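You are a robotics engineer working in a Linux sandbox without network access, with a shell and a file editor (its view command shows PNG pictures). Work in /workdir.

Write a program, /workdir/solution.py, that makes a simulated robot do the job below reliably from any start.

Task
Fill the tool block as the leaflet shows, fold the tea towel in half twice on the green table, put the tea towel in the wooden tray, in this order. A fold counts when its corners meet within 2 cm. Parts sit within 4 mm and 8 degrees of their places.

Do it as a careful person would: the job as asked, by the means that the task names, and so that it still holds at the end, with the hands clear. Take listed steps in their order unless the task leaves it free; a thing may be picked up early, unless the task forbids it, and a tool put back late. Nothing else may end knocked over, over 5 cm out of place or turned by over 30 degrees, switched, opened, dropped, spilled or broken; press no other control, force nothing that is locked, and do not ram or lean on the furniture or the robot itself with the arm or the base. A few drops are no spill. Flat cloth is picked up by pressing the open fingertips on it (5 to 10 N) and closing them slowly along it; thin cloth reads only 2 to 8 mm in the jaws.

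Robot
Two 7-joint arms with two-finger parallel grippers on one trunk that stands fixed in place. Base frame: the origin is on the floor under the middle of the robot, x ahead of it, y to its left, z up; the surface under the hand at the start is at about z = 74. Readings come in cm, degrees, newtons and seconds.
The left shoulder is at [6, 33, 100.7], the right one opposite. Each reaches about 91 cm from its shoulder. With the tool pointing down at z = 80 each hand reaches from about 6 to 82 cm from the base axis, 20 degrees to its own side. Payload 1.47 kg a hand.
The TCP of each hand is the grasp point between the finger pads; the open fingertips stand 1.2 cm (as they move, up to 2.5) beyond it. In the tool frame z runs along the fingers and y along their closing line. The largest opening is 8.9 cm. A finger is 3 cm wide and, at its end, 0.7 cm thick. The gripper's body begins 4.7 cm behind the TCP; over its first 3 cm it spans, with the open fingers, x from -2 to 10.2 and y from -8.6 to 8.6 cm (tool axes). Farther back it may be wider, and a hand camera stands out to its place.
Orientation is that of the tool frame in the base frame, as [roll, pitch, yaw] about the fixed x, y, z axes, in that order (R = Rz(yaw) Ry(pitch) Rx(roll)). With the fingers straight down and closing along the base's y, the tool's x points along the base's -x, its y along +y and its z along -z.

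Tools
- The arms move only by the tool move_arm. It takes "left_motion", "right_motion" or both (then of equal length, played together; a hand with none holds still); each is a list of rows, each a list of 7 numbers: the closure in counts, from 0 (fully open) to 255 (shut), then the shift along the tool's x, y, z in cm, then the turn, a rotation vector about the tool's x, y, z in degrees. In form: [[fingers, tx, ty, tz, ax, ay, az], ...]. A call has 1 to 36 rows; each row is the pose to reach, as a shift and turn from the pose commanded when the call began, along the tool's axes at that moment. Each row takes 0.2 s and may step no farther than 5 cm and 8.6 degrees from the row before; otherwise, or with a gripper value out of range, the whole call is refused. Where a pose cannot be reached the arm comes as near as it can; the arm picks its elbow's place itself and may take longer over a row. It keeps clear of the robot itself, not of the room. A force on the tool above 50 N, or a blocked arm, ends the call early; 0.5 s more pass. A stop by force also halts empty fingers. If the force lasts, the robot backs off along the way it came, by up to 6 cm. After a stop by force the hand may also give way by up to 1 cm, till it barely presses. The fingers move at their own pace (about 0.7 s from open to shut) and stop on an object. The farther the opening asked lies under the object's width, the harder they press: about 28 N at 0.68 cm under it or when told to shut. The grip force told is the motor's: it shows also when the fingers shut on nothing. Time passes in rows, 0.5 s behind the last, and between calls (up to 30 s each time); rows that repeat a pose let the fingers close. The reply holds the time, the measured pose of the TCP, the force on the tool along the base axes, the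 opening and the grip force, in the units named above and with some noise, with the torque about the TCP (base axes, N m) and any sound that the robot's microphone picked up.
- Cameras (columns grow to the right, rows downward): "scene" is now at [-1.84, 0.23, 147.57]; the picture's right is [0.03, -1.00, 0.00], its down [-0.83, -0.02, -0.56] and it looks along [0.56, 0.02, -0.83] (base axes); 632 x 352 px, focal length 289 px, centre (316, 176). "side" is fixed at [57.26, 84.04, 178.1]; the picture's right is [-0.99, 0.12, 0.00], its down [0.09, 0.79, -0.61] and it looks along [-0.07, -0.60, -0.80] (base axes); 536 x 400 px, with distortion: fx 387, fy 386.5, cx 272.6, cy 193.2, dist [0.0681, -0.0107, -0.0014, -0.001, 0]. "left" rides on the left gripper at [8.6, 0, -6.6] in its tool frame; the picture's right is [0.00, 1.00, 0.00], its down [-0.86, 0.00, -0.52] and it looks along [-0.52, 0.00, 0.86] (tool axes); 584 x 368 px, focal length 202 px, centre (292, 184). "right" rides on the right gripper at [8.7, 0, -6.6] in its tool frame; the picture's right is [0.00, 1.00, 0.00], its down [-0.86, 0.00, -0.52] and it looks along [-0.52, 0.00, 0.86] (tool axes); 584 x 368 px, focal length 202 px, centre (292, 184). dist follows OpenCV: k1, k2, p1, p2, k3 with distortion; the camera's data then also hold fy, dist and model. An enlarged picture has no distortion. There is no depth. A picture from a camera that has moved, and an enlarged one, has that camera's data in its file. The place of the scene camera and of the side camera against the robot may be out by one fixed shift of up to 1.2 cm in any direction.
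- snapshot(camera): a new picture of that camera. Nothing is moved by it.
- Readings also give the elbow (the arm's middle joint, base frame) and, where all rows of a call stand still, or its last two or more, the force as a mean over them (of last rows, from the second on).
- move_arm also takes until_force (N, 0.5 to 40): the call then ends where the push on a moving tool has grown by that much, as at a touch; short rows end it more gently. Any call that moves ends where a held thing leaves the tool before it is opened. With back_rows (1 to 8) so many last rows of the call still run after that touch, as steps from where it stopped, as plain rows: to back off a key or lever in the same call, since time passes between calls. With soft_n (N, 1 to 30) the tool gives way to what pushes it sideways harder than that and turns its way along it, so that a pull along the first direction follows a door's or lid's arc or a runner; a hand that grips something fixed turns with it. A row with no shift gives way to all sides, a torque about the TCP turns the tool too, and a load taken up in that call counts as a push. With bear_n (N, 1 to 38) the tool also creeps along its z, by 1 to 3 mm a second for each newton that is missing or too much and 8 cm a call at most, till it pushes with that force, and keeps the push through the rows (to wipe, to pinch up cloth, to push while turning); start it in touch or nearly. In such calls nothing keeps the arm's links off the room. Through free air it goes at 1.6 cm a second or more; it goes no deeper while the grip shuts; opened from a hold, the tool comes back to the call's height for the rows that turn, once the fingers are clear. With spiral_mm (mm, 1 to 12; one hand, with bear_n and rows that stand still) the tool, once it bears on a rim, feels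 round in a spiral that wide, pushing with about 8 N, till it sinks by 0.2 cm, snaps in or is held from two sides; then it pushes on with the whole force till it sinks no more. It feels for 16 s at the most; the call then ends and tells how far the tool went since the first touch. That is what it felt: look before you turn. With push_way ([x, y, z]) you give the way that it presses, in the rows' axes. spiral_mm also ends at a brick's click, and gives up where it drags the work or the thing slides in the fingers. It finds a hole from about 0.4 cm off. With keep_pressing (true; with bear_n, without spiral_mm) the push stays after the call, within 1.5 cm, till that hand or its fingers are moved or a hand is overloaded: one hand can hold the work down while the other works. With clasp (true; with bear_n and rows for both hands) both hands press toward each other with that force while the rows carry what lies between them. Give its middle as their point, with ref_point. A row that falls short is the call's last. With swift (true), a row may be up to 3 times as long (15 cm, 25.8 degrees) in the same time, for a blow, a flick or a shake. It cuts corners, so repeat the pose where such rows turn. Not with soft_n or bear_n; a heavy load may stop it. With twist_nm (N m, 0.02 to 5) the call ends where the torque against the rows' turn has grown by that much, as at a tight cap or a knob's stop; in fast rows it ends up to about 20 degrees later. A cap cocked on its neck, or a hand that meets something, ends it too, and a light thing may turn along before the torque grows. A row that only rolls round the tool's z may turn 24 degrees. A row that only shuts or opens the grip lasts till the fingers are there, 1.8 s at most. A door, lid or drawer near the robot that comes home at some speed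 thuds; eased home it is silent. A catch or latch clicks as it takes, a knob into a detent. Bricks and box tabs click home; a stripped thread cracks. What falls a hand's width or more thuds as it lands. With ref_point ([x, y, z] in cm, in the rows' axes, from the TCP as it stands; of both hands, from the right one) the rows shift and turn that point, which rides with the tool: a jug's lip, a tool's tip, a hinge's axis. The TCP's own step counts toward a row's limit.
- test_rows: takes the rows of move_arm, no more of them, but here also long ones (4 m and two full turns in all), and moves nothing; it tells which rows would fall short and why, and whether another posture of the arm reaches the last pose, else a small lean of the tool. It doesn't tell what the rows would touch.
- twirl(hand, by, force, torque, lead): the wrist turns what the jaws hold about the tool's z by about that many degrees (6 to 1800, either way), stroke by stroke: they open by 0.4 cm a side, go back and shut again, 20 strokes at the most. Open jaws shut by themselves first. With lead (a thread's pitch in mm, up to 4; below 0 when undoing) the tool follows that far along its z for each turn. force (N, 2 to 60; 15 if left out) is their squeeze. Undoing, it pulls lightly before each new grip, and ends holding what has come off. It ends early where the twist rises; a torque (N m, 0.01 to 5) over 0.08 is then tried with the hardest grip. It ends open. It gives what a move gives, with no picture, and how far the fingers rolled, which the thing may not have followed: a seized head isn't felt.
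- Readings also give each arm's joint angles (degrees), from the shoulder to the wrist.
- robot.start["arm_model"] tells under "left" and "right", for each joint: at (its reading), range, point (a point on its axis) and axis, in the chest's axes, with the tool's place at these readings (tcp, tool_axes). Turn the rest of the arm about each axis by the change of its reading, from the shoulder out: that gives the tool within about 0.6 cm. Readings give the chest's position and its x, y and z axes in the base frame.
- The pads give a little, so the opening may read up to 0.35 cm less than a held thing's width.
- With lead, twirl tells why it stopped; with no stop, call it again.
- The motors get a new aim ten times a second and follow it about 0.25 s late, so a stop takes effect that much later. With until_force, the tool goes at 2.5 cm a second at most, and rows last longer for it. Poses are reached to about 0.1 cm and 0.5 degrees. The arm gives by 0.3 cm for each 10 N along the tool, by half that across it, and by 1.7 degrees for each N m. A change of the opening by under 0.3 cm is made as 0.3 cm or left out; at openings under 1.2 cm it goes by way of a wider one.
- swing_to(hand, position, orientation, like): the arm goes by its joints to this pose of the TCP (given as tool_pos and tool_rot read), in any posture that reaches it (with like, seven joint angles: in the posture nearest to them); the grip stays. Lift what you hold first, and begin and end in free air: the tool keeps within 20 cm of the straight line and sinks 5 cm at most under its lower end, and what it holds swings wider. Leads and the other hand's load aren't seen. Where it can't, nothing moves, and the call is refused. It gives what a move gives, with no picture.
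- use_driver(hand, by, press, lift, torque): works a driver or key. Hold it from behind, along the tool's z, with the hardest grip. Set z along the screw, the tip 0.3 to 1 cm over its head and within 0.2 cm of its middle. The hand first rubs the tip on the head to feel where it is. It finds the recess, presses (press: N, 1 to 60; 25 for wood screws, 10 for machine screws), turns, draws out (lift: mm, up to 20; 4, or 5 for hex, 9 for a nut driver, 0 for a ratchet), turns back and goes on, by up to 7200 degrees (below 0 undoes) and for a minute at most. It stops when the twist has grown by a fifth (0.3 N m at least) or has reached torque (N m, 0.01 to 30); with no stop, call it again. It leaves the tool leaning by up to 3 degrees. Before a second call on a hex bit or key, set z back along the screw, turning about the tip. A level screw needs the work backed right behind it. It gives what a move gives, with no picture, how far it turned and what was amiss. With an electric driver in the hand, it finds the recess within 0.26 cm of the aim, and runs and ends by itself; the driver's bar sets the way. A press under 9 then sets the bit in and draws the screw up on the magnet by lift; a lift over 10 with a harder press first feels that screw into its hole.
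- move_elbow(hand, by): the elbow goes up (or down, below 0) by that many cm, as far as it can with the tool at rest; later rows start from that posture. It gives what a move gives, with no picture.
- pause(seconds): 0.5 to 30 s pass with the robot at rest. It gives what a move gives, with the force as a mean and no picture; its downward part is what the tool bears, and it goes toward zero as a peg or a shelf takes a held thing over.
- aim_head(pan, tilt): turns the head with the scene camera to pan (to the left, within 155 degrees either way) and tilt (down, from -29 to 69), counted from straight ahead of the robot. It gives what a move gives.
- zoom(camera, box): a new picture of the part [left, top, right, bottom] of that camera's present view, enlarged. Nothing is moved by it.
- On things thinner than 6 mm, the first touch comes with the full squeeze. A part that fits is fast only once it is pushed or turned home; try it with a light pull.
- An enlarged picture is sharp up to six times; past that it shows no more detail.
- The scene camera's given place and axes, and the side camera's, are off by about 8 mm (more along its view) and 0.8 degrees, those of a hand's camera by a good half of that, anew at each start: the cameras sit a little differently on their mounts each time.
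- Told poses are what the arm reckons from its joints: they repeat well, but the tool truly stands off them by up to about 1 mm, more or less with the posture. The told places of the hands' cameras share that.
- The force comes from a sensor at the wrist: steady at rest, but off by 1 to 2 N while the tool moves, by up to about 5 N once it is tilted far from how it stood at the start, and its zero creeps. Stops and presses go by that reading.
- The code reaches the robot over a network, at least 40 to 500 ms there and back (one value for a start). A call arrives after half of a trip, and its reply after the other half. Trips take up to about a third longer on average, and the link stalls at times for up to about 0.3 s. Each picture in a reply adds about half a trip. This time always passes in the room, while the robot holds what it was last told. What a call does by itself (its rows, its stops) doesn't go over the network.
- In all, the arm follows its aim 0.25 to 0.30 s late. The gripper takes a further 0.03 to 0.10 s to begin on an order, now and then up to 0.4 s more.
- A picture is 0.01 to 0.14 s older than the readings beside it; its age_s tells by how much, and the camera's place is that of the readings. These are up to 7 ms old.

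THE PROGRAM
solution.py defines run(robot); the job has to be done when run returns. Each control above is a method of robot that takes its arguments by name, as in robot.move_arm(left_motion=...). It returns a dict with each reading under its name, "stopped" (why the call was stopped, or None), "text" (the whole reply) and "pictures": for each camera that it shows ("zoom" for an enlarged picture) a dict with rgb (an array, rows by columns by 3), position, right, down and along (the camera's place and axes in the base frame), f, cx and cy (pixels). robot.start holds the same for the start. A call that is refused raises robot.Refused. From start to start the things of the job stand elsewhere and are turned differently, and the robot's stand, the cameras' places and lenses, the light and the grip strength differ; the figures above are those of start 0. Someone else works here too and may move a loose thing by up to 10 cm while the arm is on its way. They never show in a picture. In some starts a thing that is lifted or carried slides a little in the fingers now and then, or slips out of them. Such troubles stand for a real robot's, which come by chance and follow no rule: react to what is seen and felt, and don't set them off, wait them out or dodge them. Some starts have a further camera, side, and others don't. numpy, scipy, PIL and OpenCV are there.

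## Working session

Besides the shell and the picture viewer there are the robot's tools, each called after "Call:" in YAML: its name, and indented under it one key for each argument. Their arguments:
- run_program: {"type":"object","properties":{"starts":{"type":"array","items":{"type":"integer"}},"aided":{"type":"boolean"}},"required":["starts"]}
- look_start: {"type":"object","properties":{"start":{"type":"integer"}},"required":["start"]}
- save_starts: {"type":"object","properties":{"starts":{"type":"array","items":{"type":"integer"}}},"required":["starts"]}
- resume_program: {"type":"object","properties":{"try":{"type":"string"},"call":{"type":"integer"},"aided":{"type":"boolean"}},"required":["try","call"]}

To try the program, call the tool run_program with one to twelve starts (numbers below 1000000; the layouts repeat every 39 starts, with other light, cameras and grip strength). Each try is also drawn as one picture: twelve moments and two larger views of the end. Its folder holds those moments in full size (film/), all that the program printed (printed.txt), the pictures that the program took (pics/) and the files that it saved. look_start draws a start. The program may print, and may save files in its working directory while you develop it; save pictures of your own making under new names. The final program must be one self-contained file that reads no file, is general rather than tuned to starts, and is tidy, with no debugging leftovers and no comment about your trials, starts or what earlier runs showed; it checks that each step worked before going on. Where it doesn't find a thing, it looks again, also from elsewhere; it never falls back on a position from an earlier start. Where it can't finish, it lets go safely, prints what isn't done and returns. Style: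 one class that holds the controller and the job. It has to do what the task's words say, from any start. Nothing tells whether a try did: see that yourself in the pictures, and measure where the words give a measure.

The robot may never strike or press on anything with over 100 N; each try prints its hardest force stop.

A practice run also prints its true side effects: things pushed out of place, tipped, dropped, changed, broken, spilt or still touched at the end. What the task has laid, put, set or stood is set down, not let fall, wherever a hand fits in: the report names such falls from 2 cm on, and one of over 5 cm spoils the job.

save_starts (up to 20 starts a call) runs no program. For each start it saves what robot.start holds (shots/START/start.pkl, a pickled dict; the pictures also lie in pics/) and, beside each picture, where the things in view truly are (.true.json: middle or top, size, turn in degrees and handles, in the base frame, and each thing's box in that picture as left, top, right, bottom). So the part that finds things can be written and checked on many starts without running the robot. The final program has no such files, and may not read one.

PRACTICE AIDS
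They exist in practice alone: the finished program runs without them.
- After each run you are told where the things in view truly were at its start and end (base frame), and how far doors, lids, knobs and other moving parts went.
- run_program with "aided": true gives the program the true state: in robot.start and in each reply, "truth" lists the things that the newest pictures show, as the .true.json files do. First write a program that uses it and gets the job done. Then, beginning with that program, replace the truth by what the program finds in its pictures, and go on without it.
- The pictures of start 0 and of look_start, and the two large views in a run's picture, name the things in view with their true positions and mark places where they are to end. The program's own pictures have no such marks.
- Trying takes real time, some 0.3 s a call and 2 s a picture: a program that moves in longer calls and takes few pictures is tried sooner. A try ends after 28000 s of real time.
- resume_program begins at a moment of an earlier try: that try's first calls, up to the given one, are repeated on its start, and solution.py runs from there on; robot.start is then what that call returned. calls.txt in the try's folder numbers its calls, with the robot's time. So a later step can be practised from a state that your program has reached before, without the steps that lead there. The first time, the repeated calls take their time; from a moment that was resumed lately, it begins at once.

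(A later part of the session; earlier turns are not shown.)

```bash
cd /workdir; cat src/c_find.py
```

```text
# ------------------------------------------------------------------------------- finding things

def find_table(pic):
    """The table's near edge (x) and right edge (y); None for one that the picture doesn't show."""
    free = top_view(pic, pic.free, 0.0) > 0.99
    green = ndimage.binary_opening((top_view(pic, colour_map(pic, "green"), 0.0) > 0.5) & free, iterations=2)
    edges = []
    for axis, places in ((1, GRID[:, 0, 0]), (0, GRID[0, :, 1])):
        count, seen = green.sum(axis=axis), free.sum(axis=axis)
        first = int(np.argmax(count * CELL > 12))
        beyond = np.take(free, max(first - 8, 0), axis=1 - axis) & np.take(green, first + 2, axis=1 - axis, mode="clip")
        edges.append(places[first] - CELL / 2 if first > 8 and beyond.sum() * CELL > 8 else None)
    return edges


def leaflet_points():
    depth, width, height = LEAFLET_SIZE
    return np.array([(x * depth / 2, y * width / 2, (1 - abs(x)) * height) for x in (-1, 0, 1) for y in (-1, 1)])


def find_leaflet(pic, near_edge):
    """The pose of the leaflet, which stands like a roof, by the rim of its front."""
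    depth, width, height = LEAFLET_SIZE

    def front(y, up):
        return -depth / 2 * (1 - up / height), y, up

    across, ups = np.linspace(-20, 20, 13), np.linspace(1.5, 11, 6)
    inner = np.array([front(y, 0.5) for y in across] + [front(s * 20.6, z) for s in (-1, 1) for z in ups])
    outer = np.array([(-depth / 2 - 0.7, y, 0) for y in across] + [front(s * 21.6, z) for s in (-1, 1) for z in ups])
    paper = colour_map(pic, "paper")
    middle, best = np.array([near_edge + 54, 22, 0]), 0
    for spans, step, blur in (((22, 34, 30), (1.2, 1.5, 4), 0.8), ((1.6, 2.4, 5), (0.2, 0.3, 0.7), 0.2)):
        soft = cv2.GaussianBlur(paper, (0, 0), blur * pic.f / 50)
        xs, ys, yaws = (m + np.arange(-r, r + 0.01, s) for m, r, s in zip(middle, spans, step))
        spots, best = np.array(list(product(xs, ys, [0.0])))[:, None], -1
        for yaw in yaws:
            a, b = (project(pic, place((0, 0, yaw), own) + spots) for own in (inner, outer))
            seen = (sample(pic.free, a) > 0.99) & (sample(pic.free, b) > 0.99)
            score = ((sample(soft, a) - sample(soft, b)) * seen).mean(axis=1)
            if score.max() > best:
                best, middle = score.max(), np.r_[spots[score.argmax(), 0, :2], yaw]
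    face = project(pic, place(middle, [front(y, z) for y in across for z in (2, 5, 8, 11)]))
    seen = sample(pic.free, face) > 0.99
    if seen.sum() < 15 or sample(colour_map(pic, "green"), face)[seen].mean() > 0.15:
        return None, 0
    return (middle, best) if best > 0.3 else (None, 0)


def search_block(pic, allowed):
    """The rough pose of the block anywhere in the picture, by its rings."""
    wood = top_view(pic, colour_map(pic, "wood") * pic.free, BLOCK_SIZE[2])
    cells = np.argwhere(cv2.blur(wood, (28, 28))[::2, ::2] > 0.22) * 2
    cells = cells[allowed(GRID[tuple(cells.T)])]
    if not len(cells):
        return None
    responses = {}
    for colour in (*TOOLS, "white"):
        radius = np.hypot(*np.mgrid[-12:13, -12:13]) * CELL - (KIND[colour].ring - 0.25)
        ring, round_it = abs(radius) < 0.3, abs(radius - 0.85) < 0.3
        view = top_view(pic, colour_map(pic, colour) * pic.free, BLOCK_SIZE[2])
        response = cv2.filter2D(view, -1, ring / ring.sum() - round_it / round_it.sum())
        responses[colour] = ndimage.maximum_filter(np.clip(response, 0, 0.5), 3)
    best, pose = 0.9, None
    for yaw in range(0, 360, 3):
        score = 0
        for colour, response in responses.items():
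            spots = cells + (turn(Z, yaw) @ HOLES[colour])[:2] / CELL
            score = score + sample(response, spots[:, ::-1])
        if score.max() > best:
            best, pose = score.max(), np.r_[GRID[tuple(cells[score.argmax()])], yaw]
    return pose


def fit_block(pic, pose, reaches=(0.6, 0.3, 0.12, 0.06)):
    """The block's pose and its height error from its rings; None where too few of them fit."""
    angles = np.arange(0, 360, 10)
    own = np.concatenate([arc_outline(HOLES[c], np.eye(3), KIND[c].ring, angles) for c in KIND], axis=1)
    other = 0.5 * (1 - colour_map(pic, "wood")) * (1 - colour_map(pic, "green"))
    maps = [np.maximum(colour_map(pic, colour), other) for colour in KIND]

    def model(x):
        outline = own @ turn(Z, x[2]).T
        outline[0] += (x[0], x[1], TABLE + x[3])
        return outline

    def inside(pixels):
        return np.concatenate([sample(m, p) for m, p in zip(maps, np.split(pixels, len(maps)))])

    x, found = fit_outline(pic, model, np.r_[pose[:3], 0], (0.5, 0.5, 3, 0.15), reaches, inside)
    shown = sample(pic.free, project(pic, model(x)[0])) > 0.99
    rings = found.reshape(len(KIND), -1).sum(axis=1)
    band = [sample(colour_map(pic, c), project(pic, place(x, arc_outline(
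        HOLES[c], np.eye(3), KIND[c].ring - 0.2, angles)[0]))).mean() for c in (*TOOLS, "white")]
    good = (rings >= 12).sum() >= 3 and found.sum() > 0.3 * shown.sum() and sum(b > 0.2 for b in band) >= 2
    return x if good else None


def find_tray(pic, block):
    wood = top_view(pic, colour_map(pic, "wood") * pic.free, TRAY_SIZE[2] / 2) > 0.5
    if block is not None:
        wood &= ~within_footprint(block, BLOCK_SIZE, GRID, 2.0)
    for points in blobs(ndimage.binary_opening(ndimage.binary_closing(wood, iterations=2), iterations=5), 350):
        pose, length, width = bounding_box(points)
        if -1 < length - TRAY_SIZE[0] < 4 and -1 < width - TRAY_SIZE[1] < 4:
            return pose
    return None


def towel_points(pic, allowed, height=0.1):
    """The cells of GRID that the towel covers, known by its pale ground and red stripes."""
    stripes = top_view(pic, colour_map(pic, "stripe") * pic.free, height)
    cloth = (top_view(pic, colour_map(pic, "paper") * pic.free, height) + stripes > 0.5) & allowed(GRID)
    cloth = ndimage.binary_opening(ndimage.binary_fill_holes(ndimage.binary_closing(cloth)), iterations=7)
    for points in blobs(cloth, 150):
        cells = tuple(np.round((points - GRID[0, 0]) / CELL).astype(int).T)
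        if 0.06 < stripes[cells].mean() < 0.7:
            return points
    return None


def find_towel(pic, allowed):
    """The pose of the open towel, and how far what is seen of it falls short of its size."""
    points = towel_points(pic, allowed)
    if points is None:
        return None, 0
    pose, *size = bounding_box(points)
    return pose, 1 + abs(size - TOWEL_SIZE).sum()


def towel_corners(pic, allowed, height):
    """The corners of the towel's outline (near right, far right, far left, near left), if all of it shows."""
    points = towel_points(pic, allowed, height)
    if points is None:
        return None
    pose = bounding_box(points)[0]
    pose[2] = wrap(pose[2], 90)
    own = (points - pose[:2]) @ turn(Z, pose[2])[:2, :2]
    half, corners = abs(own).max(axis=0), []
    for signs in ((-1, -1), (1, -1), (1, 1), (-1, 1)):
        out = own * signs
        corner = half
        for _ in range(3):
            beside = [abs(out[:, 1 - k] - corner[1 - k] + 2.2) < 0.6 for k in range(2)]
            if not all(map(np.any, beside)):
                return None
            corner = np.array([out[beside[k], k].max() for k in range(2)])
        corners.append(np.r_[corner * signs, 0])
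    corners = place(pose, corners)
    return corners if (sample(pic.free, project(pic, outline_of(corners, 0.8))) > 0.99).mean() > 0.93 else None


def outline_of(corners, grow):
    """Points along the sides of a level quadrangle that is grown by so much."""
    grown = corners + grow * sum(unit(corners - np.roll(corners, k, axis=0)) for k in (-1, 1))
    return np.concatenate([np.linspace(a, b, 20, endpoint=False) for a, b in zip(grown, np.roll(grown, -1, axis=0))])


def towel_lies_at(pic, corners, tolerance):
    """Whether the picture shows no bare table within these corners of the towel."""
    inner = project(pic, outline_of(corners, -tolerance))
    shown = sample(pic.free, inner) > 0.99
    return (sample(colour_map(pic, "green"), inner)[shown] > 0.5).sum() <= 0.12 * shown.sum()


def folds_of(corners):
    """How often a towel with this outline is folded; None if its corners don't meet."""
    sides = np.linalg.norm(corners - np.roll(corners, -1, axis=0), axis=1)
    misses = abs(np.roll(sides, int(sides[0] < sides[1])) - np.tile(FOLDED_SIZES, 2)).max(axis=1)
    return int(misses.argmin()) if misses.min() < 2.2 else None


def find_tool(pic, colour, allowed):
    """A lying tool as (foot, axis), from its handle and the stem that leaves it."""
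    match = colour_map(pic, colour)
    mask = ndimage.binary_closing(top_view(pic, match * pic.free, TOOL.radius) > 0.4, iterations=2)
    for points in blobs(ndimage.binary_opening(mask), 6.0)[:6]:
        pose, length, width = bounding_box(points)
        if not (6.8 < length < 11.5 and 0.9 < width < 3.4 and allowed(pose[:2])):
            continue

        def handle(x):
            axis = turn(Z, x[2]) @ X
            return np.array([x[0], x[1], TABLE + TOOL.radius]) - axis * TOOL.handle / 2, axis

        def model(x):
            return cylinder_outline(pic.origin, *handle(x), TOOL.outline, TOOL.handle, np.linspace(0.5, 8, 16))

        x, found = fit_outline(pic, model, pose, (0.5, 0.5, 5), (0.6, 0.25, 0.1), lambda p: sample(match, p))
        if found[:32].mean() < 0.5 or found[32:].mean() < 0.15:
            continue
        stems = []
        for yaw in (x[2], x[2] + 180):
            foot, axis = handle(np.r_[x[:2], yaw])
            line = foot + np.linspace(9.3, 11.2, 8)[:, None] * axis
            middle, left, right = (sample(pic.log, project(pic, line + k * np.cross(Z, axis))) for k in (0, -0.55, 0.55))
            contrast = np.minimum(np.linalg.norm(middle - left, axis=1), np.linalg.norm(middle - right, axis=1))
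            head = project(pic, foot + np.linspace(12, 13.6, 5)[:, None] * axis)
            shown = sample(pic.free, project(pic, line)) > 0.99
            stems.append(np.median(contrast * shown) * (1.2 - sample(colour_map(pic, "green"), head).mean()))
        if max(stems) > 0.06 and max(stems) > 2 * min(stems):
            return handle(np.r_[x[:2], x[2] + 180 * np.argmax(stems)])
    return None


def standing_vials(pic, match, ground, middles):
    """How well a standing vial fits with its cap over each of the middles: scores, feet and axes."""
    away = unit((middles - pic.origin) * (1, 1, 0))
    frames = np.stack([away, np.cross(Z, away), np.tile(Z, (len(away), 1))], axis=1)

    def mean(image, own):
        return sample(image, project(pic, middles[:, None] + np.array(own, float) @ frames)).mean(axis=1)

    top = [(0, 0, 6), (1, 0, 6), (-1, 0, 6), (0, 1, 6), (0, -1, 6), (-1.35, 0, 5.4)]
    rim = [(2.0, 0, 6), (1.4, 1.4, 6), (1.4, -1.4, 6), (0, 2, 6), (0, -2, 6)]
    body = [(-1.3, y, z) for y in (-0.4, 0.4) for z in (0.8, 2, 3.2)]
    around = [(0, y, z) for y in (-2.2, 2.2) for z in (0.3, 3, 5.5)] + [(-2.4, y, 0) for y in (-1, 0, 1)]
    scores = (mean(match, top) * (1 - 0.7 * mean(match, rim)) * (1 - 0.8 * mean(colour_map(pic, "green"), body))
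              * np.minimum(1, 0.1 + 1.5 * mean(ground, around)) * (1 - 0.7 * mean(match, around)))
    return scores, middles, frames[:, 2]


def facing(pic, middles, axes):
    """For lying vials, the rows: along the axis away from the camera, across it, and toward the camera."""
    axes = axes * np.sign(((middles - pic.origin) * axes).sum(axis=-1, keepdims=True) + 1e-9)
    across = unit(np.cross(axes, middles - pic.origin))
    return np.stack([axes, across, np.cross(axes, across)], axis=-2)


def lying_vials(pic, match, ground, middles):
    """The same for a vial that lies over each of the middles, whichever way it points."""
    axes = np.tile([turn(Z, yaw) @ X for yaw in range(0, 180, 15)], (len(middles), 1))
    middles = np.repeat(middles + VIAL.radius * Z, 12, axis=0)
    frames = facing(pic, middles, axes)

    def mean(image, own):
        return sample(image, project(pic, middles[:, None] + np.array(own, float) @ frames)).mean(axis=1)

    body = [(x * s, y, z * s) for s in (-1, 1) for x, y, z in ((0.5, 0, 0), (2.4, -1.1, 0), (2.4, 1.1, 0), (2.3, 0, 1), (2.7, 0, 1.2))]
    around = [(x * s, y, z * s) for s in (-1, 1) for x, y, z in ((0, 2 * s, 0), (2.4, -1.65, 0), (2.4, 1.65, 0), (3.2, 0, 1.4), (3.6, 0, 1.4))]
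    table = colour_map(pic, "green")
    scores = (np.sqrt(mean(match, body)) * (1 - mean(table, body)) * (1 - mean(match, around))
              * np.minimum(1, 0.1 + 1.2 * mean(ground, around)))
    return scores, middles - axes * VIAL.length / 2, axes


def vial_surface(pic, foot, axis, places, spread):
    """The pixels of bands round a lying vial, at these places along it, on its upper side toward the camera."""
    up = unit(facing(pic, foot, axis)[2] + 0.5 * Z)
    ring = np.array([turn(axis, angle) @ up for angle in np.linspace(-spread, spread, 9)])
    return project(pic, foot + VIAL.filling * ring + np.multiply.outer(places, axis)[:, None])


def neck_contrast(pic, foot, axis):
    """How plainly the empty glass shows between a lying vial's filling and its cap."""
    filling, neck, cap = sample(pic.log, vial_surface(pic, foot, axis, (3.0, 4.3, 5.4), 65))
    return np.percentile(np.minimum(*(np.linalg.norm(neck - other, axis=1) for other in (filling, cap))), 65)


def vial_colour(pic, foot, axis):
    """The colour of a vial, from the part of it that faces upward; None if it is no vial's."""
    if axis[2] > 0.7:
        pixels = project(pic, foot + list(product((-0.7, 0, 0.7), (-0.7, 0, 0.7), [VIAL.length])))
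    else:
        pixels = vial_surface(pic, foot, axis, (1, 2, 3, 5.4), 25)
    likeness = {colour: sample(colour_map(pic, colour), pixels).mean() for colour in VIALS}
    return max(likeness, key=likeness.get) if max(likeness.values()) > 0.35 else None


def fit_vial(pic, colour, foot, axis):
    """The vial on the table near this pose: the share of its outline that fits, its foot and its axis."""
    like = np.maximum(colour_map(pic, colour), 0.6 * (1 - colour_map(pic, "green")))
    middle = foot + axis * VIAL.length / 2

    def pose(x):
        turned = turn(Z, x[2]) @ axis
        return middle + (x[0], x[1], 0) - turned * VIAL.length / 2, turned

    x, found = fit_outline(pic, lambda x: part_outline(pic.origin, colour, *pose(x)), np.zeros(3), (0.5, 0.5, 8),
                           (0.55, 0.4, 0.2, 0.1), lambda pixels: sample(like, pixels))
    return np.mean([found[:12].mean(), found[12:27].mean(), found[-15:].mean(), found[-15:].mean()]), *pose(x)


def fit_lying_vial(pic, colour, foot, axis):
    """The same for a lying vial, whose cap is at either end; it counts for less than a standing one."""
    both = [fit_vial(pic, colour, foot, axis), fit_vial(pic, colour, foot + VIAL.length * axis, -axis)]
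    necks = [neck_contrast(pic, *fit[1:]) for fit in both]
    merits = [fit[0] + 0.8 * neck / (sum(necks) + 0.05) for fit, neck in zip(both, necks)]
    share, foot, axis = both[np.argmax(merits)]
    return share - 0.12 if abs(merits[0] - merits[1]) > 0.15 and max(necks) > 0.1 else 0, foot, axis


def find_vials(pic, allowed, ground, fallen):
    """The vials in the picture as {colour: (foot, axis)}; ground tells which pixels are open table."""
    fits = []
    for guess, fit, height in ((standing_vials, fit_vial, VIAL.length), (lying_vials, fit_lying_vial, VIAL.radius))[:1 + fallen]:
        guesses, every = [], 1 + (guess is lying_vials)
        for colour in VIALS:
            match = colour_map(pic, colour) * pic.free
            spots = GRID[::every, ::every][cv2.blur(top_view(pic, match, height), (7, 7))[::every, ::every] > 0.45]
            spots = spots[allowed(spots) & (np.linalg.norm(spots - pic.origin[:2], axis=1) < 3 * (pic.origin[2] - TABLE - 3))]
            if len(spots):
                scores, feet, axes = guess(pic, match, ground, np.c_[spots, np.full(len(spots), TABLE)])
                for _ in range(2):
                    best = scores.argmax()
                    guesses.append((scores[best], colour, feet[best], axes[best]))
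                    scores[np.linalg.norm(feet - feet[best] + 3 * (axes - axes[best]), axis=1) < 2.5] = 0
        tried = []
        for score, colour, foot, axis in sorted(guesses, key=lambda item: -item[0]):
            if score > 0.35 and all(norm(foot + 3 * axis - middle) > 1.5 for middle in tried):
                tried.append(foot + 3 * axis)
                share, foot, axis = fit(pic, colour, foot, axis)
                fits.append(((score + share) * (share > 0.25), foot, axis))
    found = {}
    for merit, foot, axis in sorted(fits, key=lambda item: -item[0]):
        colour, sight = vial_colour(pic, foot, axis), unit(foot + 3 * axis - pic.origin)
        if merit > 1.12 and colour and all(norm(np.cross(f + 3 * a - pic.origin, sight)) > 1.8 for f, a in found.values()):
            found.setdefault(colour, (foot, axis))
    return found


def shows_bare_table(pic, colour, foot, axis):
    """Whether the picture plainly shows the table where the part should be."""
    heights = (2, 4, 6) if KIND[colour] is TOOL else (4.9, 5.4, 5.9)
    pixels = project(pic, foot + np.outer(heights, axis))
    return sample(colour_map(pic, "green") * pic.free, pixels).min() > 0.7 and norm(foot - pic.origin) < 55


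def shows_part(pic, colour, foot, axis):
    """Whether the picture shows the part's colour where its handle or cap should be."""
    heights = np.linspace(4.2, 7.8, 7) if KIND[colour] is TOOL else np.linspace(5.2, 6.2, 5)
    pixels = project(pic, foot + np.outer(heights, axis))
    shown = sample(pic.free, pixels) > 0.99
    return shown.sum() > 1 and sample(colour_map(pic, colour), pixels)[shown].mean() > 0.35


def part_outline(eye, colour, foot, axis):
    if KIND[colour] is TOOL:
        return cylinder_outline(eye, foot, axis, TOOL.outline, TOOL.handle, np.linspace(0.4, 8, 20))
    filling = cylinder_outline(eye, foot + 0.28 * axis, axis, VIAL.filling, 3.6, np.linspace(0.3, 3.3, 6))[:, :-15]
    cap = cylinder_outline(eye, foot + axis * (VIAL.length - VIAL.cap), axis, VIAL.cap_radius, VIAL.cap, (0.3, 0.6, 0.9), span=85)
    return np.concatenate([filling, cap], axis=1)


def fit_part(pic, colour, foot, axis, axes, spread):
    """The foot and axis of a part near the given ones, and the share of its outline that fits.

    The part may be shifted along the three axes and turned about the second, by about spread.
    """
    pivot = 6.8 if KIND[colour] is TOOL else 4.2
    match = colour_map(pic, colour)
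    if KIND[colour] is VIAL:
        match = np.maximum(match, 0.5 * (1 - colour_map(pic, "green")))

    def pose(x):
        turned = turn(axes[:, 1], x[3]) @ axis
        return foot + axes @ x[:3] + pivot * (axis - turned), turned

    x, found = fit_outline(pic, lambda x: part_outline(pic.origin, colour, *pose(x)), np.zeros(4), spread,
                           (0.5, 0.25, 0.12, 0.06), lambda pixels: sample(match, pixels))
    return (*pose(x), found.mean())
```

```bash
cd /workdir; cat dev/dbg.py dev/exp_b.py dev/exp_t2.py dev/exp_lie.py dev/resume.py dev/lg.sh dev/build.py; cat dev/mock.py
```

```text
# ---- development wrapper: logs to log.txt, compares with the truth in aided runs
import time, traceback, pickle, builtins
np.set_printoptions(precision=2, suppress=True, linewidth=220)
LOG = open('log.txt', 'w')
def log(*a):
    builtins.print(*a, file=LOG, flush=True)
def print(*a):
    log('!!', *a)
LEN = dict(red=15.2, blue=14.2, yellow=14.2, purple=14.8, pink=15.0)
TNAME = {c: ('little ' + n if c in TOOLS else n) for c, n in NAMES.items()}
class Spy:
    def __init__(s, robot):
        s.r, s.start, s.Refused, s.n, s.T, s.t, s.npic, s.recs = robot, robot.start, robot.Refused, 0, {}, 0, 0, []
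        s.take(robot.start)
    def take(s, r):
        for t in r.get('truth') or []:
            k = t['name'] + ('_top' if 'top' in t else '')
            o = s.T.get(k)
            if o and 'centre' in t and 'shirt' not in k and 'towel' not in k and norm(np.subtract(t['centre'], o['centre'])) > 1.5 and k not in s.busy:
                log(f'   [{s.n}] truth moved', k, o['centre'], '->', t['centre'], t.get('yaw'), t.get('tilt'))
            s.T[k] = t
    busy = ()
    def __getattr__(s, name):
        def call(**kw):
            s.n += 1
            r = getattr(s.r, name)(**kw)
            s.t = r.get('time_s', s.t); s.take(r)
            if r.get('pictures'): s.npic += 1
            if r.get('stopped') and 'as much as was asked' not in r['stopped']: log(f'   [{s.n}] stopped:', r['stopped'][:160])
            i = r['text'].lower().find('sound')
            if i >= 0: log(f'   [{s.n}]', r['text'][i:i + 100].replace('\n', ' '))
            return r
        return call
class Dev(Job):
    def say(s, *a): log(f'[{s.robot.n} p{s.robot.npic} t{s.robot.t:.0f}]', *a)
    def tr(s, colour): return s.robot.T.get(TNAME[colour])
    def err(s, colour, foot, axis):
        t = s.tr(colour)
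        if not t: return ''
        return f"err {foot + axis * LEN.get(colour, 6) / 2 - t['centre']} yaw {t['yaw']} tilt {t['tilt']}"
    inhand = {}
    def send(s, paths, **o):
        r = super().send(paths, **o)
        if 'spiral_mm' in o: s.say(' SPIRAL', s.reading['text'][:260].replace('\n', ' '))
        for h, L in s.load.items():
            t = L and s.tr(L.colour)
            if t:
                p, R = s.pose(h); c = (t['centre'] - p) @ R; o = s.inhand.get(h)
                if o and o[0] is L and norm(c - o[1]) > 0.25:
                    s.say(' SLID', L.colour, 'hand', c - o[1], 'base', R @ (c - o[1]), 'tilt', t['tilt'], f'exp {np.degrees(np.arccos((R @ L.axis)[2])):.0f}', 'w', s.width(h), 'h', f'{p[2] - TABLE:.0f}')
                    o = None
                if not o or o[0] is not L: s.inhand[h] = (L, c)
        return r
    def picture(s, hand, raw=None):
        raw = raw or s.robot.snapshot(camera=hand)['pictures'][hand]
        s.robot.recs.append(dict(n=s.robot.n, hand=hand, raw={**raw, 'rgb': cv2.imencode('.png', raw['rgb'])[1]}, reading={k: v for k, v in s.reading.items() if k not in ('pictures', 'text', 'truth', 'arm_model')},
                                 truth=dict(s.robot.T), mount=s.mount[hand], load=pickle.dumps(s.load), seen=pickle.dumps(s.seen), seated=set(s.seated)))
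        return super().picture(hand, raw)
    def look_round(s):
        super().look_round()
        s.say('mounts', s.mount['left'], s.mount['right'], 'missing', s.missing())
        for c in KIND:
            if c in s.seen and s.tr(c) and norm((s.where(c)[0] + s.where(c)[1] * LEN.get(c, 6) / 2 - s.tr(c)['centre'])) > 0.6: s.say('survey', c, s.err(c, *s.where(c)))
    def pick(s, plan):
        s.robot.busy = ()
        s.say('pick', plan.colour, plan.hand, 'aside' * plan.aside, f'yaw {plan.yaw:.0f} lean {plan.lean} open {plan.opening:.1f}')
        super().pick(plan)
    def note_parts(s, pic, expected=None, **k):
        r = super().note_parts(pic, expected, **k)
        if expected in r: s.robot.busy = (TNAME[expected],)
        if expected in r: s.say(' hover', s.err(expected, *s.where(expected)))
        return r
    def measure_load(s, pic, hand):
        L = s.load[hand]; f, a = L.foot, upright_lean(L)
        super().measure_load(pic, hand)
        p, R = s.pose(hand)
        s.say(' load', L.foot - f, s.err(L.colour, p + R @ L.foot, R @ L.axis))
    def note_block(s, pic, hand):
        r = super().note_block(pic, hand); t = s.robot.T.get('tool block')
        if s.load[hand] and (not r or not t or norm((s.where('block')[:2] - t['centre'][:2])) > 0.12): s.say(' block', r, s.where('block') - [*t['centre'][:2], t['yaw'], 0] if t else s.where('block'))
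        return r
    def let_go(s, hand, opening):
        L = s.load[hand]; p, R = s.pose(hand)
        if L: s.say(' let go at', p + R @ L.foot - (s.seat(L.colour) if not L.aside else 0))
        super().let_go(hand, opening)
    def is_seated(s, pic, colour):
        r = super().is_seated(pic, colour); t = s.robot.T.get('tool block')
        s.say(' seated', r, s.err(colour, s.seat(colour), Z), f"dyaw {wrap(s.tr(colour)['yaw'] - t['yaw'], 180):.0f}" if t and colour in TOOLS else '')
        return r
    def swing(s, hand, pose, posture):
        super().swing(hand, pose, posture); s.say(' swing', hand, np.degrees(s.joints(hand)[0] - posture).round())
    def tc(s): return np.array(s.robot.T['tea towel']['own_corners']) if 'tea towel' in s.robot.T else None
    def look_at_towel(s):
        c = super().look_at_towel(); t = s.tc(); n = folds_of(c)
        msg = f'towel folds {n} sides {np.linalg.norm(c - np.roll(c, -1, axis=0), axis=1).round(1)}'
        if t is not None:
            if n == 0: msg += f' err {(c - t)[:, :2].ravel().round(1)}'
            elif n == 1: msg += f' err {(c - t)[[0, 3], :2].ravel().round(1)} miss {t[1] - t[0]} {t[2] - t[3]}'
            else: msg += f' miss {t[1] - t[0]} {t[2] - t[0]} {t[3] - t[0]} MAX {max(norm(a - b) for a in t for b in t):.2f}'
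            W = s.robot.T['wooden tray_top']
            if n == 2: msg += f" tray err {wrap(s.where('tray') - [*W['top'][:2], W['yaw'] + 90], 180).round(1)} off {((s.robot.T['tea towel']['centre'] - np.array(W['top'])) @ turn(Z, W['yaw'] + 90))[:2].round(1)}"
        s.say(msg); return c
    def load_share(s, hand, edge, rest):
        r = super().load_share(hand, edge, rest); s.shares = getattr(s, 'shares', []) + [round(float(r), 2)]; return r
    def pinch(s, edges, *a):
        s.shares = []
        try: super().pinch(edges, *a)
        finally: s.say(' pinch', s.shares, [s.width(h) for h in edges])
    def draw(s, ways, step=1.5):
        t = s.tc(); super().draw(ways, step)
        if t is not None and len(ways['right']) == 1: s.say(' drawn', (s.tc() - t)[[0, 3], :2].ravel(), f"{s.pose('right')[0][0] - s.p0:.1f}")
    def fold_lengthwise(s, c): s.p0 = c[1][0] - 4.6; super().fold_lengthwise(c)
def run(robot):
    job = Dev(Spy(robot)); t0 = time.time()
    try:
        MAIN(job)
    except Exception:
        log(traceback.format_exc())
    job.say('END', f'real {time.time() - t0:.0f}', 'cpu', round(time.process_time()))
    pickle.dump(job.robot.recs, open('recs.pkl', 'wb'))
def MAIN(job): job.run()
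def MAIN(job):
    job.look_round(); job.fill_block()

def MAIN(s):
    for h in HANDS: s.calibrate(h)
    for h in HANDS: s.note_furniture(s.picture(h, s.robot.start['pictures'][h]), h)
    t = s.robot.T; tb = t['green table_top']['top']; B = t['tool block']; W = t['wooden tray_top']
    s.remember('near edge', tb[0] - 39, 1); s.remember('right edge', tb[1] - 59, 1); s.remember('block', np.array([*B['centre'][:2], B['yaw'], 0]), 1)
    if 'tray' not in s.seen: s.remember('tray', np.array([*W['top'][:2], W['yaw'] + 90]), 100)
    if 'towel' not in s.seen: s.remember('towel', np.array([*t['tea towel']['centre'][:2], 90]), 100)
    for step in (s.fold_lengthwise, s.fold_across, s.lay_in_tray):
        c = s.look_at_towel()
        try: step(c)
        except RuntimeError as e: log('!!', e); break
    s.look_at_towel()
def MAIN(job):
    job.look_round()
    rng = np.random.default_rng(int(abs(job.where('block')[0]) * 1000))
    for c in VIALS:
        try:
            t = job.tr(c); foot = np.array(t['centre']) - 3 * Z
            hand = 'left' if foot[1] > 0 else 'right'
            out = heading(foot - job.arms[hand].points[0])
            bodies = job.obstacles(hand, [c, 'other arm'])
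            for aside, lean in product(rng.permutation([0, 30, -30, 60, -60]), (0, 15)):
                g = grasp_pose(c, foot, Z, out + aside, lean)
                up = (g[0] + 8 * Z, hand_axes(out + aside, lean + 40))
                if hand_clearance([shifted(g, 5.5 * Z), g, shifted(g, 8 * Z), up], 4.6, bodies[1:]) > 0.4 and job.can_follow(hand, [shifted(g, 5.5 * Z), g, shifted(g, 8 * Z), up], [c]): break
            else: continue
            job.make_room(hand, [g]); job.set_opening(hand, 4.6)
            job.travel(hand, shifted(g, 5.5 * Z), [g, up]); job.seen.pop(c, None)
            job.go(hand, [g], 1.0); job.set_opening(hand, 0); job.move(hand, [shifted(g, 8 * Z), up], 2.0); job.set_opening(hand, 5)
            job.move(hand, [shifted(up, 8 * Z)], 3.0)
            job.say('dropped', c, 'cap toward', round(wrap(out + aside + 180)), job.tr(c))
        except Exception as e: job.say('fail', c, e)
    for hand, x, y, height, yaw in VIEWPOINTS[:8]:
        try:
            if abs(job.pose(OTHER[hand])[0][1] - y) < 36: job.park(OTHER[hand])
            job.set_opening(hand, 0.0); job.travel(hand, (np.array([x, y, TABLE + height]), hand_axes(yaw))); job.picture(hand); job.say('view')
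        except Exception as e: job.say('fail', e)
    for c in VIALS:
        t = job.tr(c); mid = np.array(t['centre']); hand = 'left' if mid[1] > 0 else 'right'
        out = heading(mid - job.arms[hand].points[0])
        for lean, aside in ((0, 20), (30, -20)):
            try:
                goal = (mid + 8 * Z, hand_axes(out + aside, lean))
                job.make_room(hand, [goal]); job.set_opening(hand, 4.6); job.travel(hand, goal)
                pic = job.picture(hand); u, v = project(pic, mid); job.say('hover', c, t)
                raw = job.robot.zoom(camera=hand, box=[int(q) for q in (max(u - 80, 0), max(v - 50, 0), min(u + 80, 584), min(v + 50, 368))])['pictures']['zoom']
                job.picture(hand, raw)
            except Exception as e: job.say('fail', c, e)

MODEL = {'left': {'at': [76.05, -22.1, -65.59, 118.24, -21.04, 72.41, -161.21], 'range': [[-175.0, 175.0], [-116.0, 118.0], [-175.0, 175.0], [-3.0, 181.0], [-175.0, 175.0], [-95.0, 178.0], [-175.0, 175.0]], 'point': [[6.0, 33.0, 0.0], [6.0, 33.0, 0.0], [3.34, 43.7, 27.15], [8.47, 42.9, 27.96], [42.35, 34.33, 24.53], [42.35, 34.33, 24.53], [49.55, 31.88, 14.84]], 'axis': [[0.0, 0.0, -1.0], [0.9705, 0.2411, 0.0], [0.0907, -0.3651, -0.9265], [0.1978, 0.9184, -0.3426], [-0.9028, 0.3068, 0.3015], [0.3217, 0.9468, -0.0002], [-0.0007, 0.0005, 1.0]], 'slides': [False, False, False, False, False, False, False], 'tcp': [49.56, 31.87, -0.14], 'tool_axes': [[-1.0, -0.0004, -0.0007], [-0.0004, 1.0, -0.0005], [0.0007, -0.0005, -1.0]]}, 'right': {'at': [60.46, -21.44, -21.35, 116.56, -7.68, 83.6, -138.74], 'range': [[-175.0, 175.0], [-116.0, 118.0], [-175.0, 175.0], [-3.0, 181.0], [-175.0, 175.0], [-95.0, 178.0], [-175.0, 175.0]], 'point': [[6.0, -33.0, 0.0], [6.0, -33.0, 0.0], [0.72, -42.32, 27.27], [4.63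, -39.3, 29.06], [31.51, -17.03, 32.86], [31.51, -17.03, 32.86], [37.22, -12.01, 23.16]], 'axis': [[0.0, 0.0, 1.0], [-0.87, 0.4931, 0.0], [-0.1802, -0.318, 0.9308], [-0.6432, 0.754, 0.133], [0.7462, 0.6563, -0.1118], [-0.6604, 0.7509, 0.0003], [-0.0005, 0.0, -1.0]], 'slides': [False, False, False, False, False, False, False], 'tcp': [37.21, -12.01, 8.18], 'tool_axes': [[-1.0, -0.0012, 0.0005], [-0.0012, 1.0, 0.0], [-0.0005, 0.0, -1.0]]}}
CHEST = [-0.0, -0.0, 100.7]
_run = run
def run(robot):
    st = robot.start
    st.setdefault('arm_model', MODEL); st.setdefault('chest position', CHEST)
    st['pictures'] = dict(st.get('pictures') or {})
    for h in HANDS:
        if h not in st['pictures']:
            r = robot.snapshot(camera=h); st['pictures'][h] = r['pictures'][h]
            if r.get('truth'): st['truth'] = list(st.get('truth') or []) + r['truth']
    _run(robot)
#!/bin/bash
# compact log view: lg.sh dir [from-call] [to-call]
grep -v -e t-shirt -e 'as much as was asked' $1/log.txt | awk -v a=${2:-0} -v b=${3:-99999} '{ if (match($0,/\[[0-9]+/)==1 || match($0,/^   \[[0-9]+/)==1) { s=$0; sub(/^ *\[/,"",s); n=s+0 } if (n>=a && n<=b) print }' | sed -E 's/ +/ /g; s/\[ /[/g; s/ \]/]/g; s/ p[0-9]+ t[0-9]+\]/]/; s/truth moved/TM/; s/little //; s/([ \[-])0\./\1./g'
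import sys,glob,os
os.chdir('/workdir')
def source(): return ''.join(open(f).read() for f in sorted(glob.glob('src/*.py')))
if __name__=='__main__':
    s=source()
    for extra in sys.argv[1:]: s+='\n\n'+(open(extra).read() if extra.endswith('.py') else extra)
    open('solution.py','w').write(s); compile(s,'solution.py','exec'); print(len(s.splitlines()),'lines')
# kinematic stand-in for the robot with perception replaced by the truth: checks the planner only
import signal,sys,pickle,time,traceback
sys.path.insert(0,'dev'); from build import source
exec(source())
np.set_printoptions(precision=1,suppress=True,linewidth=200)
T=pickle.load(open('dev/truth.pkl','rb'))
LEN={'spade':15.2,'rake':14.2,'tamper':14.2,'brush':14.8,'dibber':15.0}
class Mock:
    class Refused(Exception): pass
    def __init__(s,i):
        s.start=pickle.load(open(f'shots/{i}/start.pkl','rb')); s.A={h:arm_chain(s.start,h) for h in HANDS}
        s.q={h:np.radians([s.start[h+'_joint angles']]) for h in HANDS}; s.w={h:8.88 for h in HANDS}; s.t=0; s.swings=0; s.hold={}
    def read(s):
        r={'stopped':None}
        for h in HANDS:
            p,R,*_=forward(s.A[h],s.q[h]); r[h+'_tool_pos']=p[0]; r[h+'_tool_rot']=Rotation.from_matrix(R[0]).as_euler('xyz',degrees=True)
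            r[h+'_joint angles']=np.degrees(s.q[h][0]); r[h+'_width']=s.w[h]
        return r
    def move_arm(s,until_force=None,**kw):
        for h in HANDS:
            rows=kw.get(h+'_motion')
            if not rows: continue
            assert len(rows)<=36
            p,R,*_=forward(s.A[h],s.q[h]); p,R=p[0],R[0]; last=np.zeros(6)
            for r in rows:
                d=np.array(r[1:])-last; last=np.array(r[1:]); assert norm(d[:3])<=5 and norm(d[3:])<=8.6,(d,)
                P=(p+R@r[1:4],R@Rotation.from_rotvec(r[4:],degrees=True).as_matrix())
                if until_force and s.floor is not None and P[0][2]<s.floor: P=(P[0]*[1,1,0]+Z*s.floor,P[1])
                s.q[h],ok=inverse(s.A[h],s.q[h],P,5); s.t+=.2; s.low=min(s.low,ease(s.A[h],s.q[h]))
                s.w[h]=max(8.9*(1-r[0]/255),s.hold.get(h,0))
        s.t+=.6; return s.read()
    floor=None; low=99
    def swing_to(s,hand,position,orientation,like):
        s.q[hand]=np.radians([like]); s.t+=4; s.swings+=1; return s.read()
class J(Job):
    def note_parts(s,*a,**k): return set(KIND)
    def picture(s,*a): return None
    def note_furniture(s,*a): pass
    def note_block(s,*a): return True
    def measure_load(s,*a): pass
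    def is_seated(s,*a): return True
    def calibrate(s,*a): pass
    def pick(s,plan):
        s.robot.floor=plan.poses[1][0][2]-.12; s.robot.hold[plan.hand]=2*KIND[plan.colour].radius
        s.log.append(f"{plan.colour[:3]}{'*'+plan.hand[0] if plan.aside else ''}{plan.lean if plan.lean not in(0,-47) else ''}{'!' if plan.opening-2*KIND[plan.colour].radius<1 else ''}"); super().pick(plan)
    def insert(s,way): s.robot.floor=way[1][0][2]; super().insert(way)
    def set_aside(s,h,way): s.robot.floor=way[1][0][2]; super().set_aside(h,way)
    def let_go(s,h,o): s.robot.hold[h]=0; super().let_go(h,o)
def setup(i):
    j=J(Mock(i)); t=T[i]; j.log=[]; tb=t['green table_top']['top']
    j.remember('near edge',tb[0]-39,1); j.remember('right edge',tb[1]-59,1)
    B=t['tool block']; j.remember('block',np.array([*B['centre'][:2],B['yaw'],0]),1)
    W=t['wooden tray_top']; j.remember('tray',np.array([*W['top'][:2],W['yaw']+90]),1)
    j.remember('towel',bounding_box(np.array(t['tea towel']['corners'])[:,:2])[0],1)
    if 'tool block leaflet' in t: L=t['tool block leaflet']; lf=np.array([*L['centre'][:2],L['yaw']+90])
    else:
        s=j.robot.start; pic=Job.picture(j,'left',s['pictures']['left']); lf=find_leaflet(pic,tb[0]-39)[0]
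        if lf is None: lf=find_leaflet(Job.picture(j,'right',s['pictures']['right']),tb[0]-39)[0]
    j.remember('leaflet',lf,1)
    for c,n in TOOLS.items():
        q=t['little '+n]; u=turn(Z,q['yaw']-90)@X; f=q['centre']-u*LEN[n]/2; f[2]=74.75; j.remember(c,(f,u),1)
    for c,n in VIALS.items(): j.remember(c,(np.r_[t[n]['centre'][:2],74],Z),1)
    return j
def boom(*a): raise TimeoutError
signal.signal(signal.SIGALRM,boom)
import itertools,collections,builtins
msgs=collections.Counter()
if __name__=='__main__':
  def print(*a,**k):
    if len(a)==1: msgs[a[0][14:]]+=1
    else: builtins.print(*a,**k)
  for i in map(int,sys.argv[1:]):
    j=setup(i); t0=time.time(); signal.alarm(90); msgs.clear()
    try: j.survey(4); j.fill_block(); res='ok'
    except Exception as e: res='FAIL '+(str(e) if isinstance(e,RuntimeError) else repr(e)+' '+'>'.join(f.name for f in traceback.extract_tb(e.__traceback__)))
    print(i,res,f'sim {j.robot.t:.0f} cpu {time.time()-t0:.0f} sw {j.robot.swings} ease {j.robot.low:.0f}',' '.join(k for k,_ in itertools.groupby(j.log))[:200],dict(msgs),flush=True)
```

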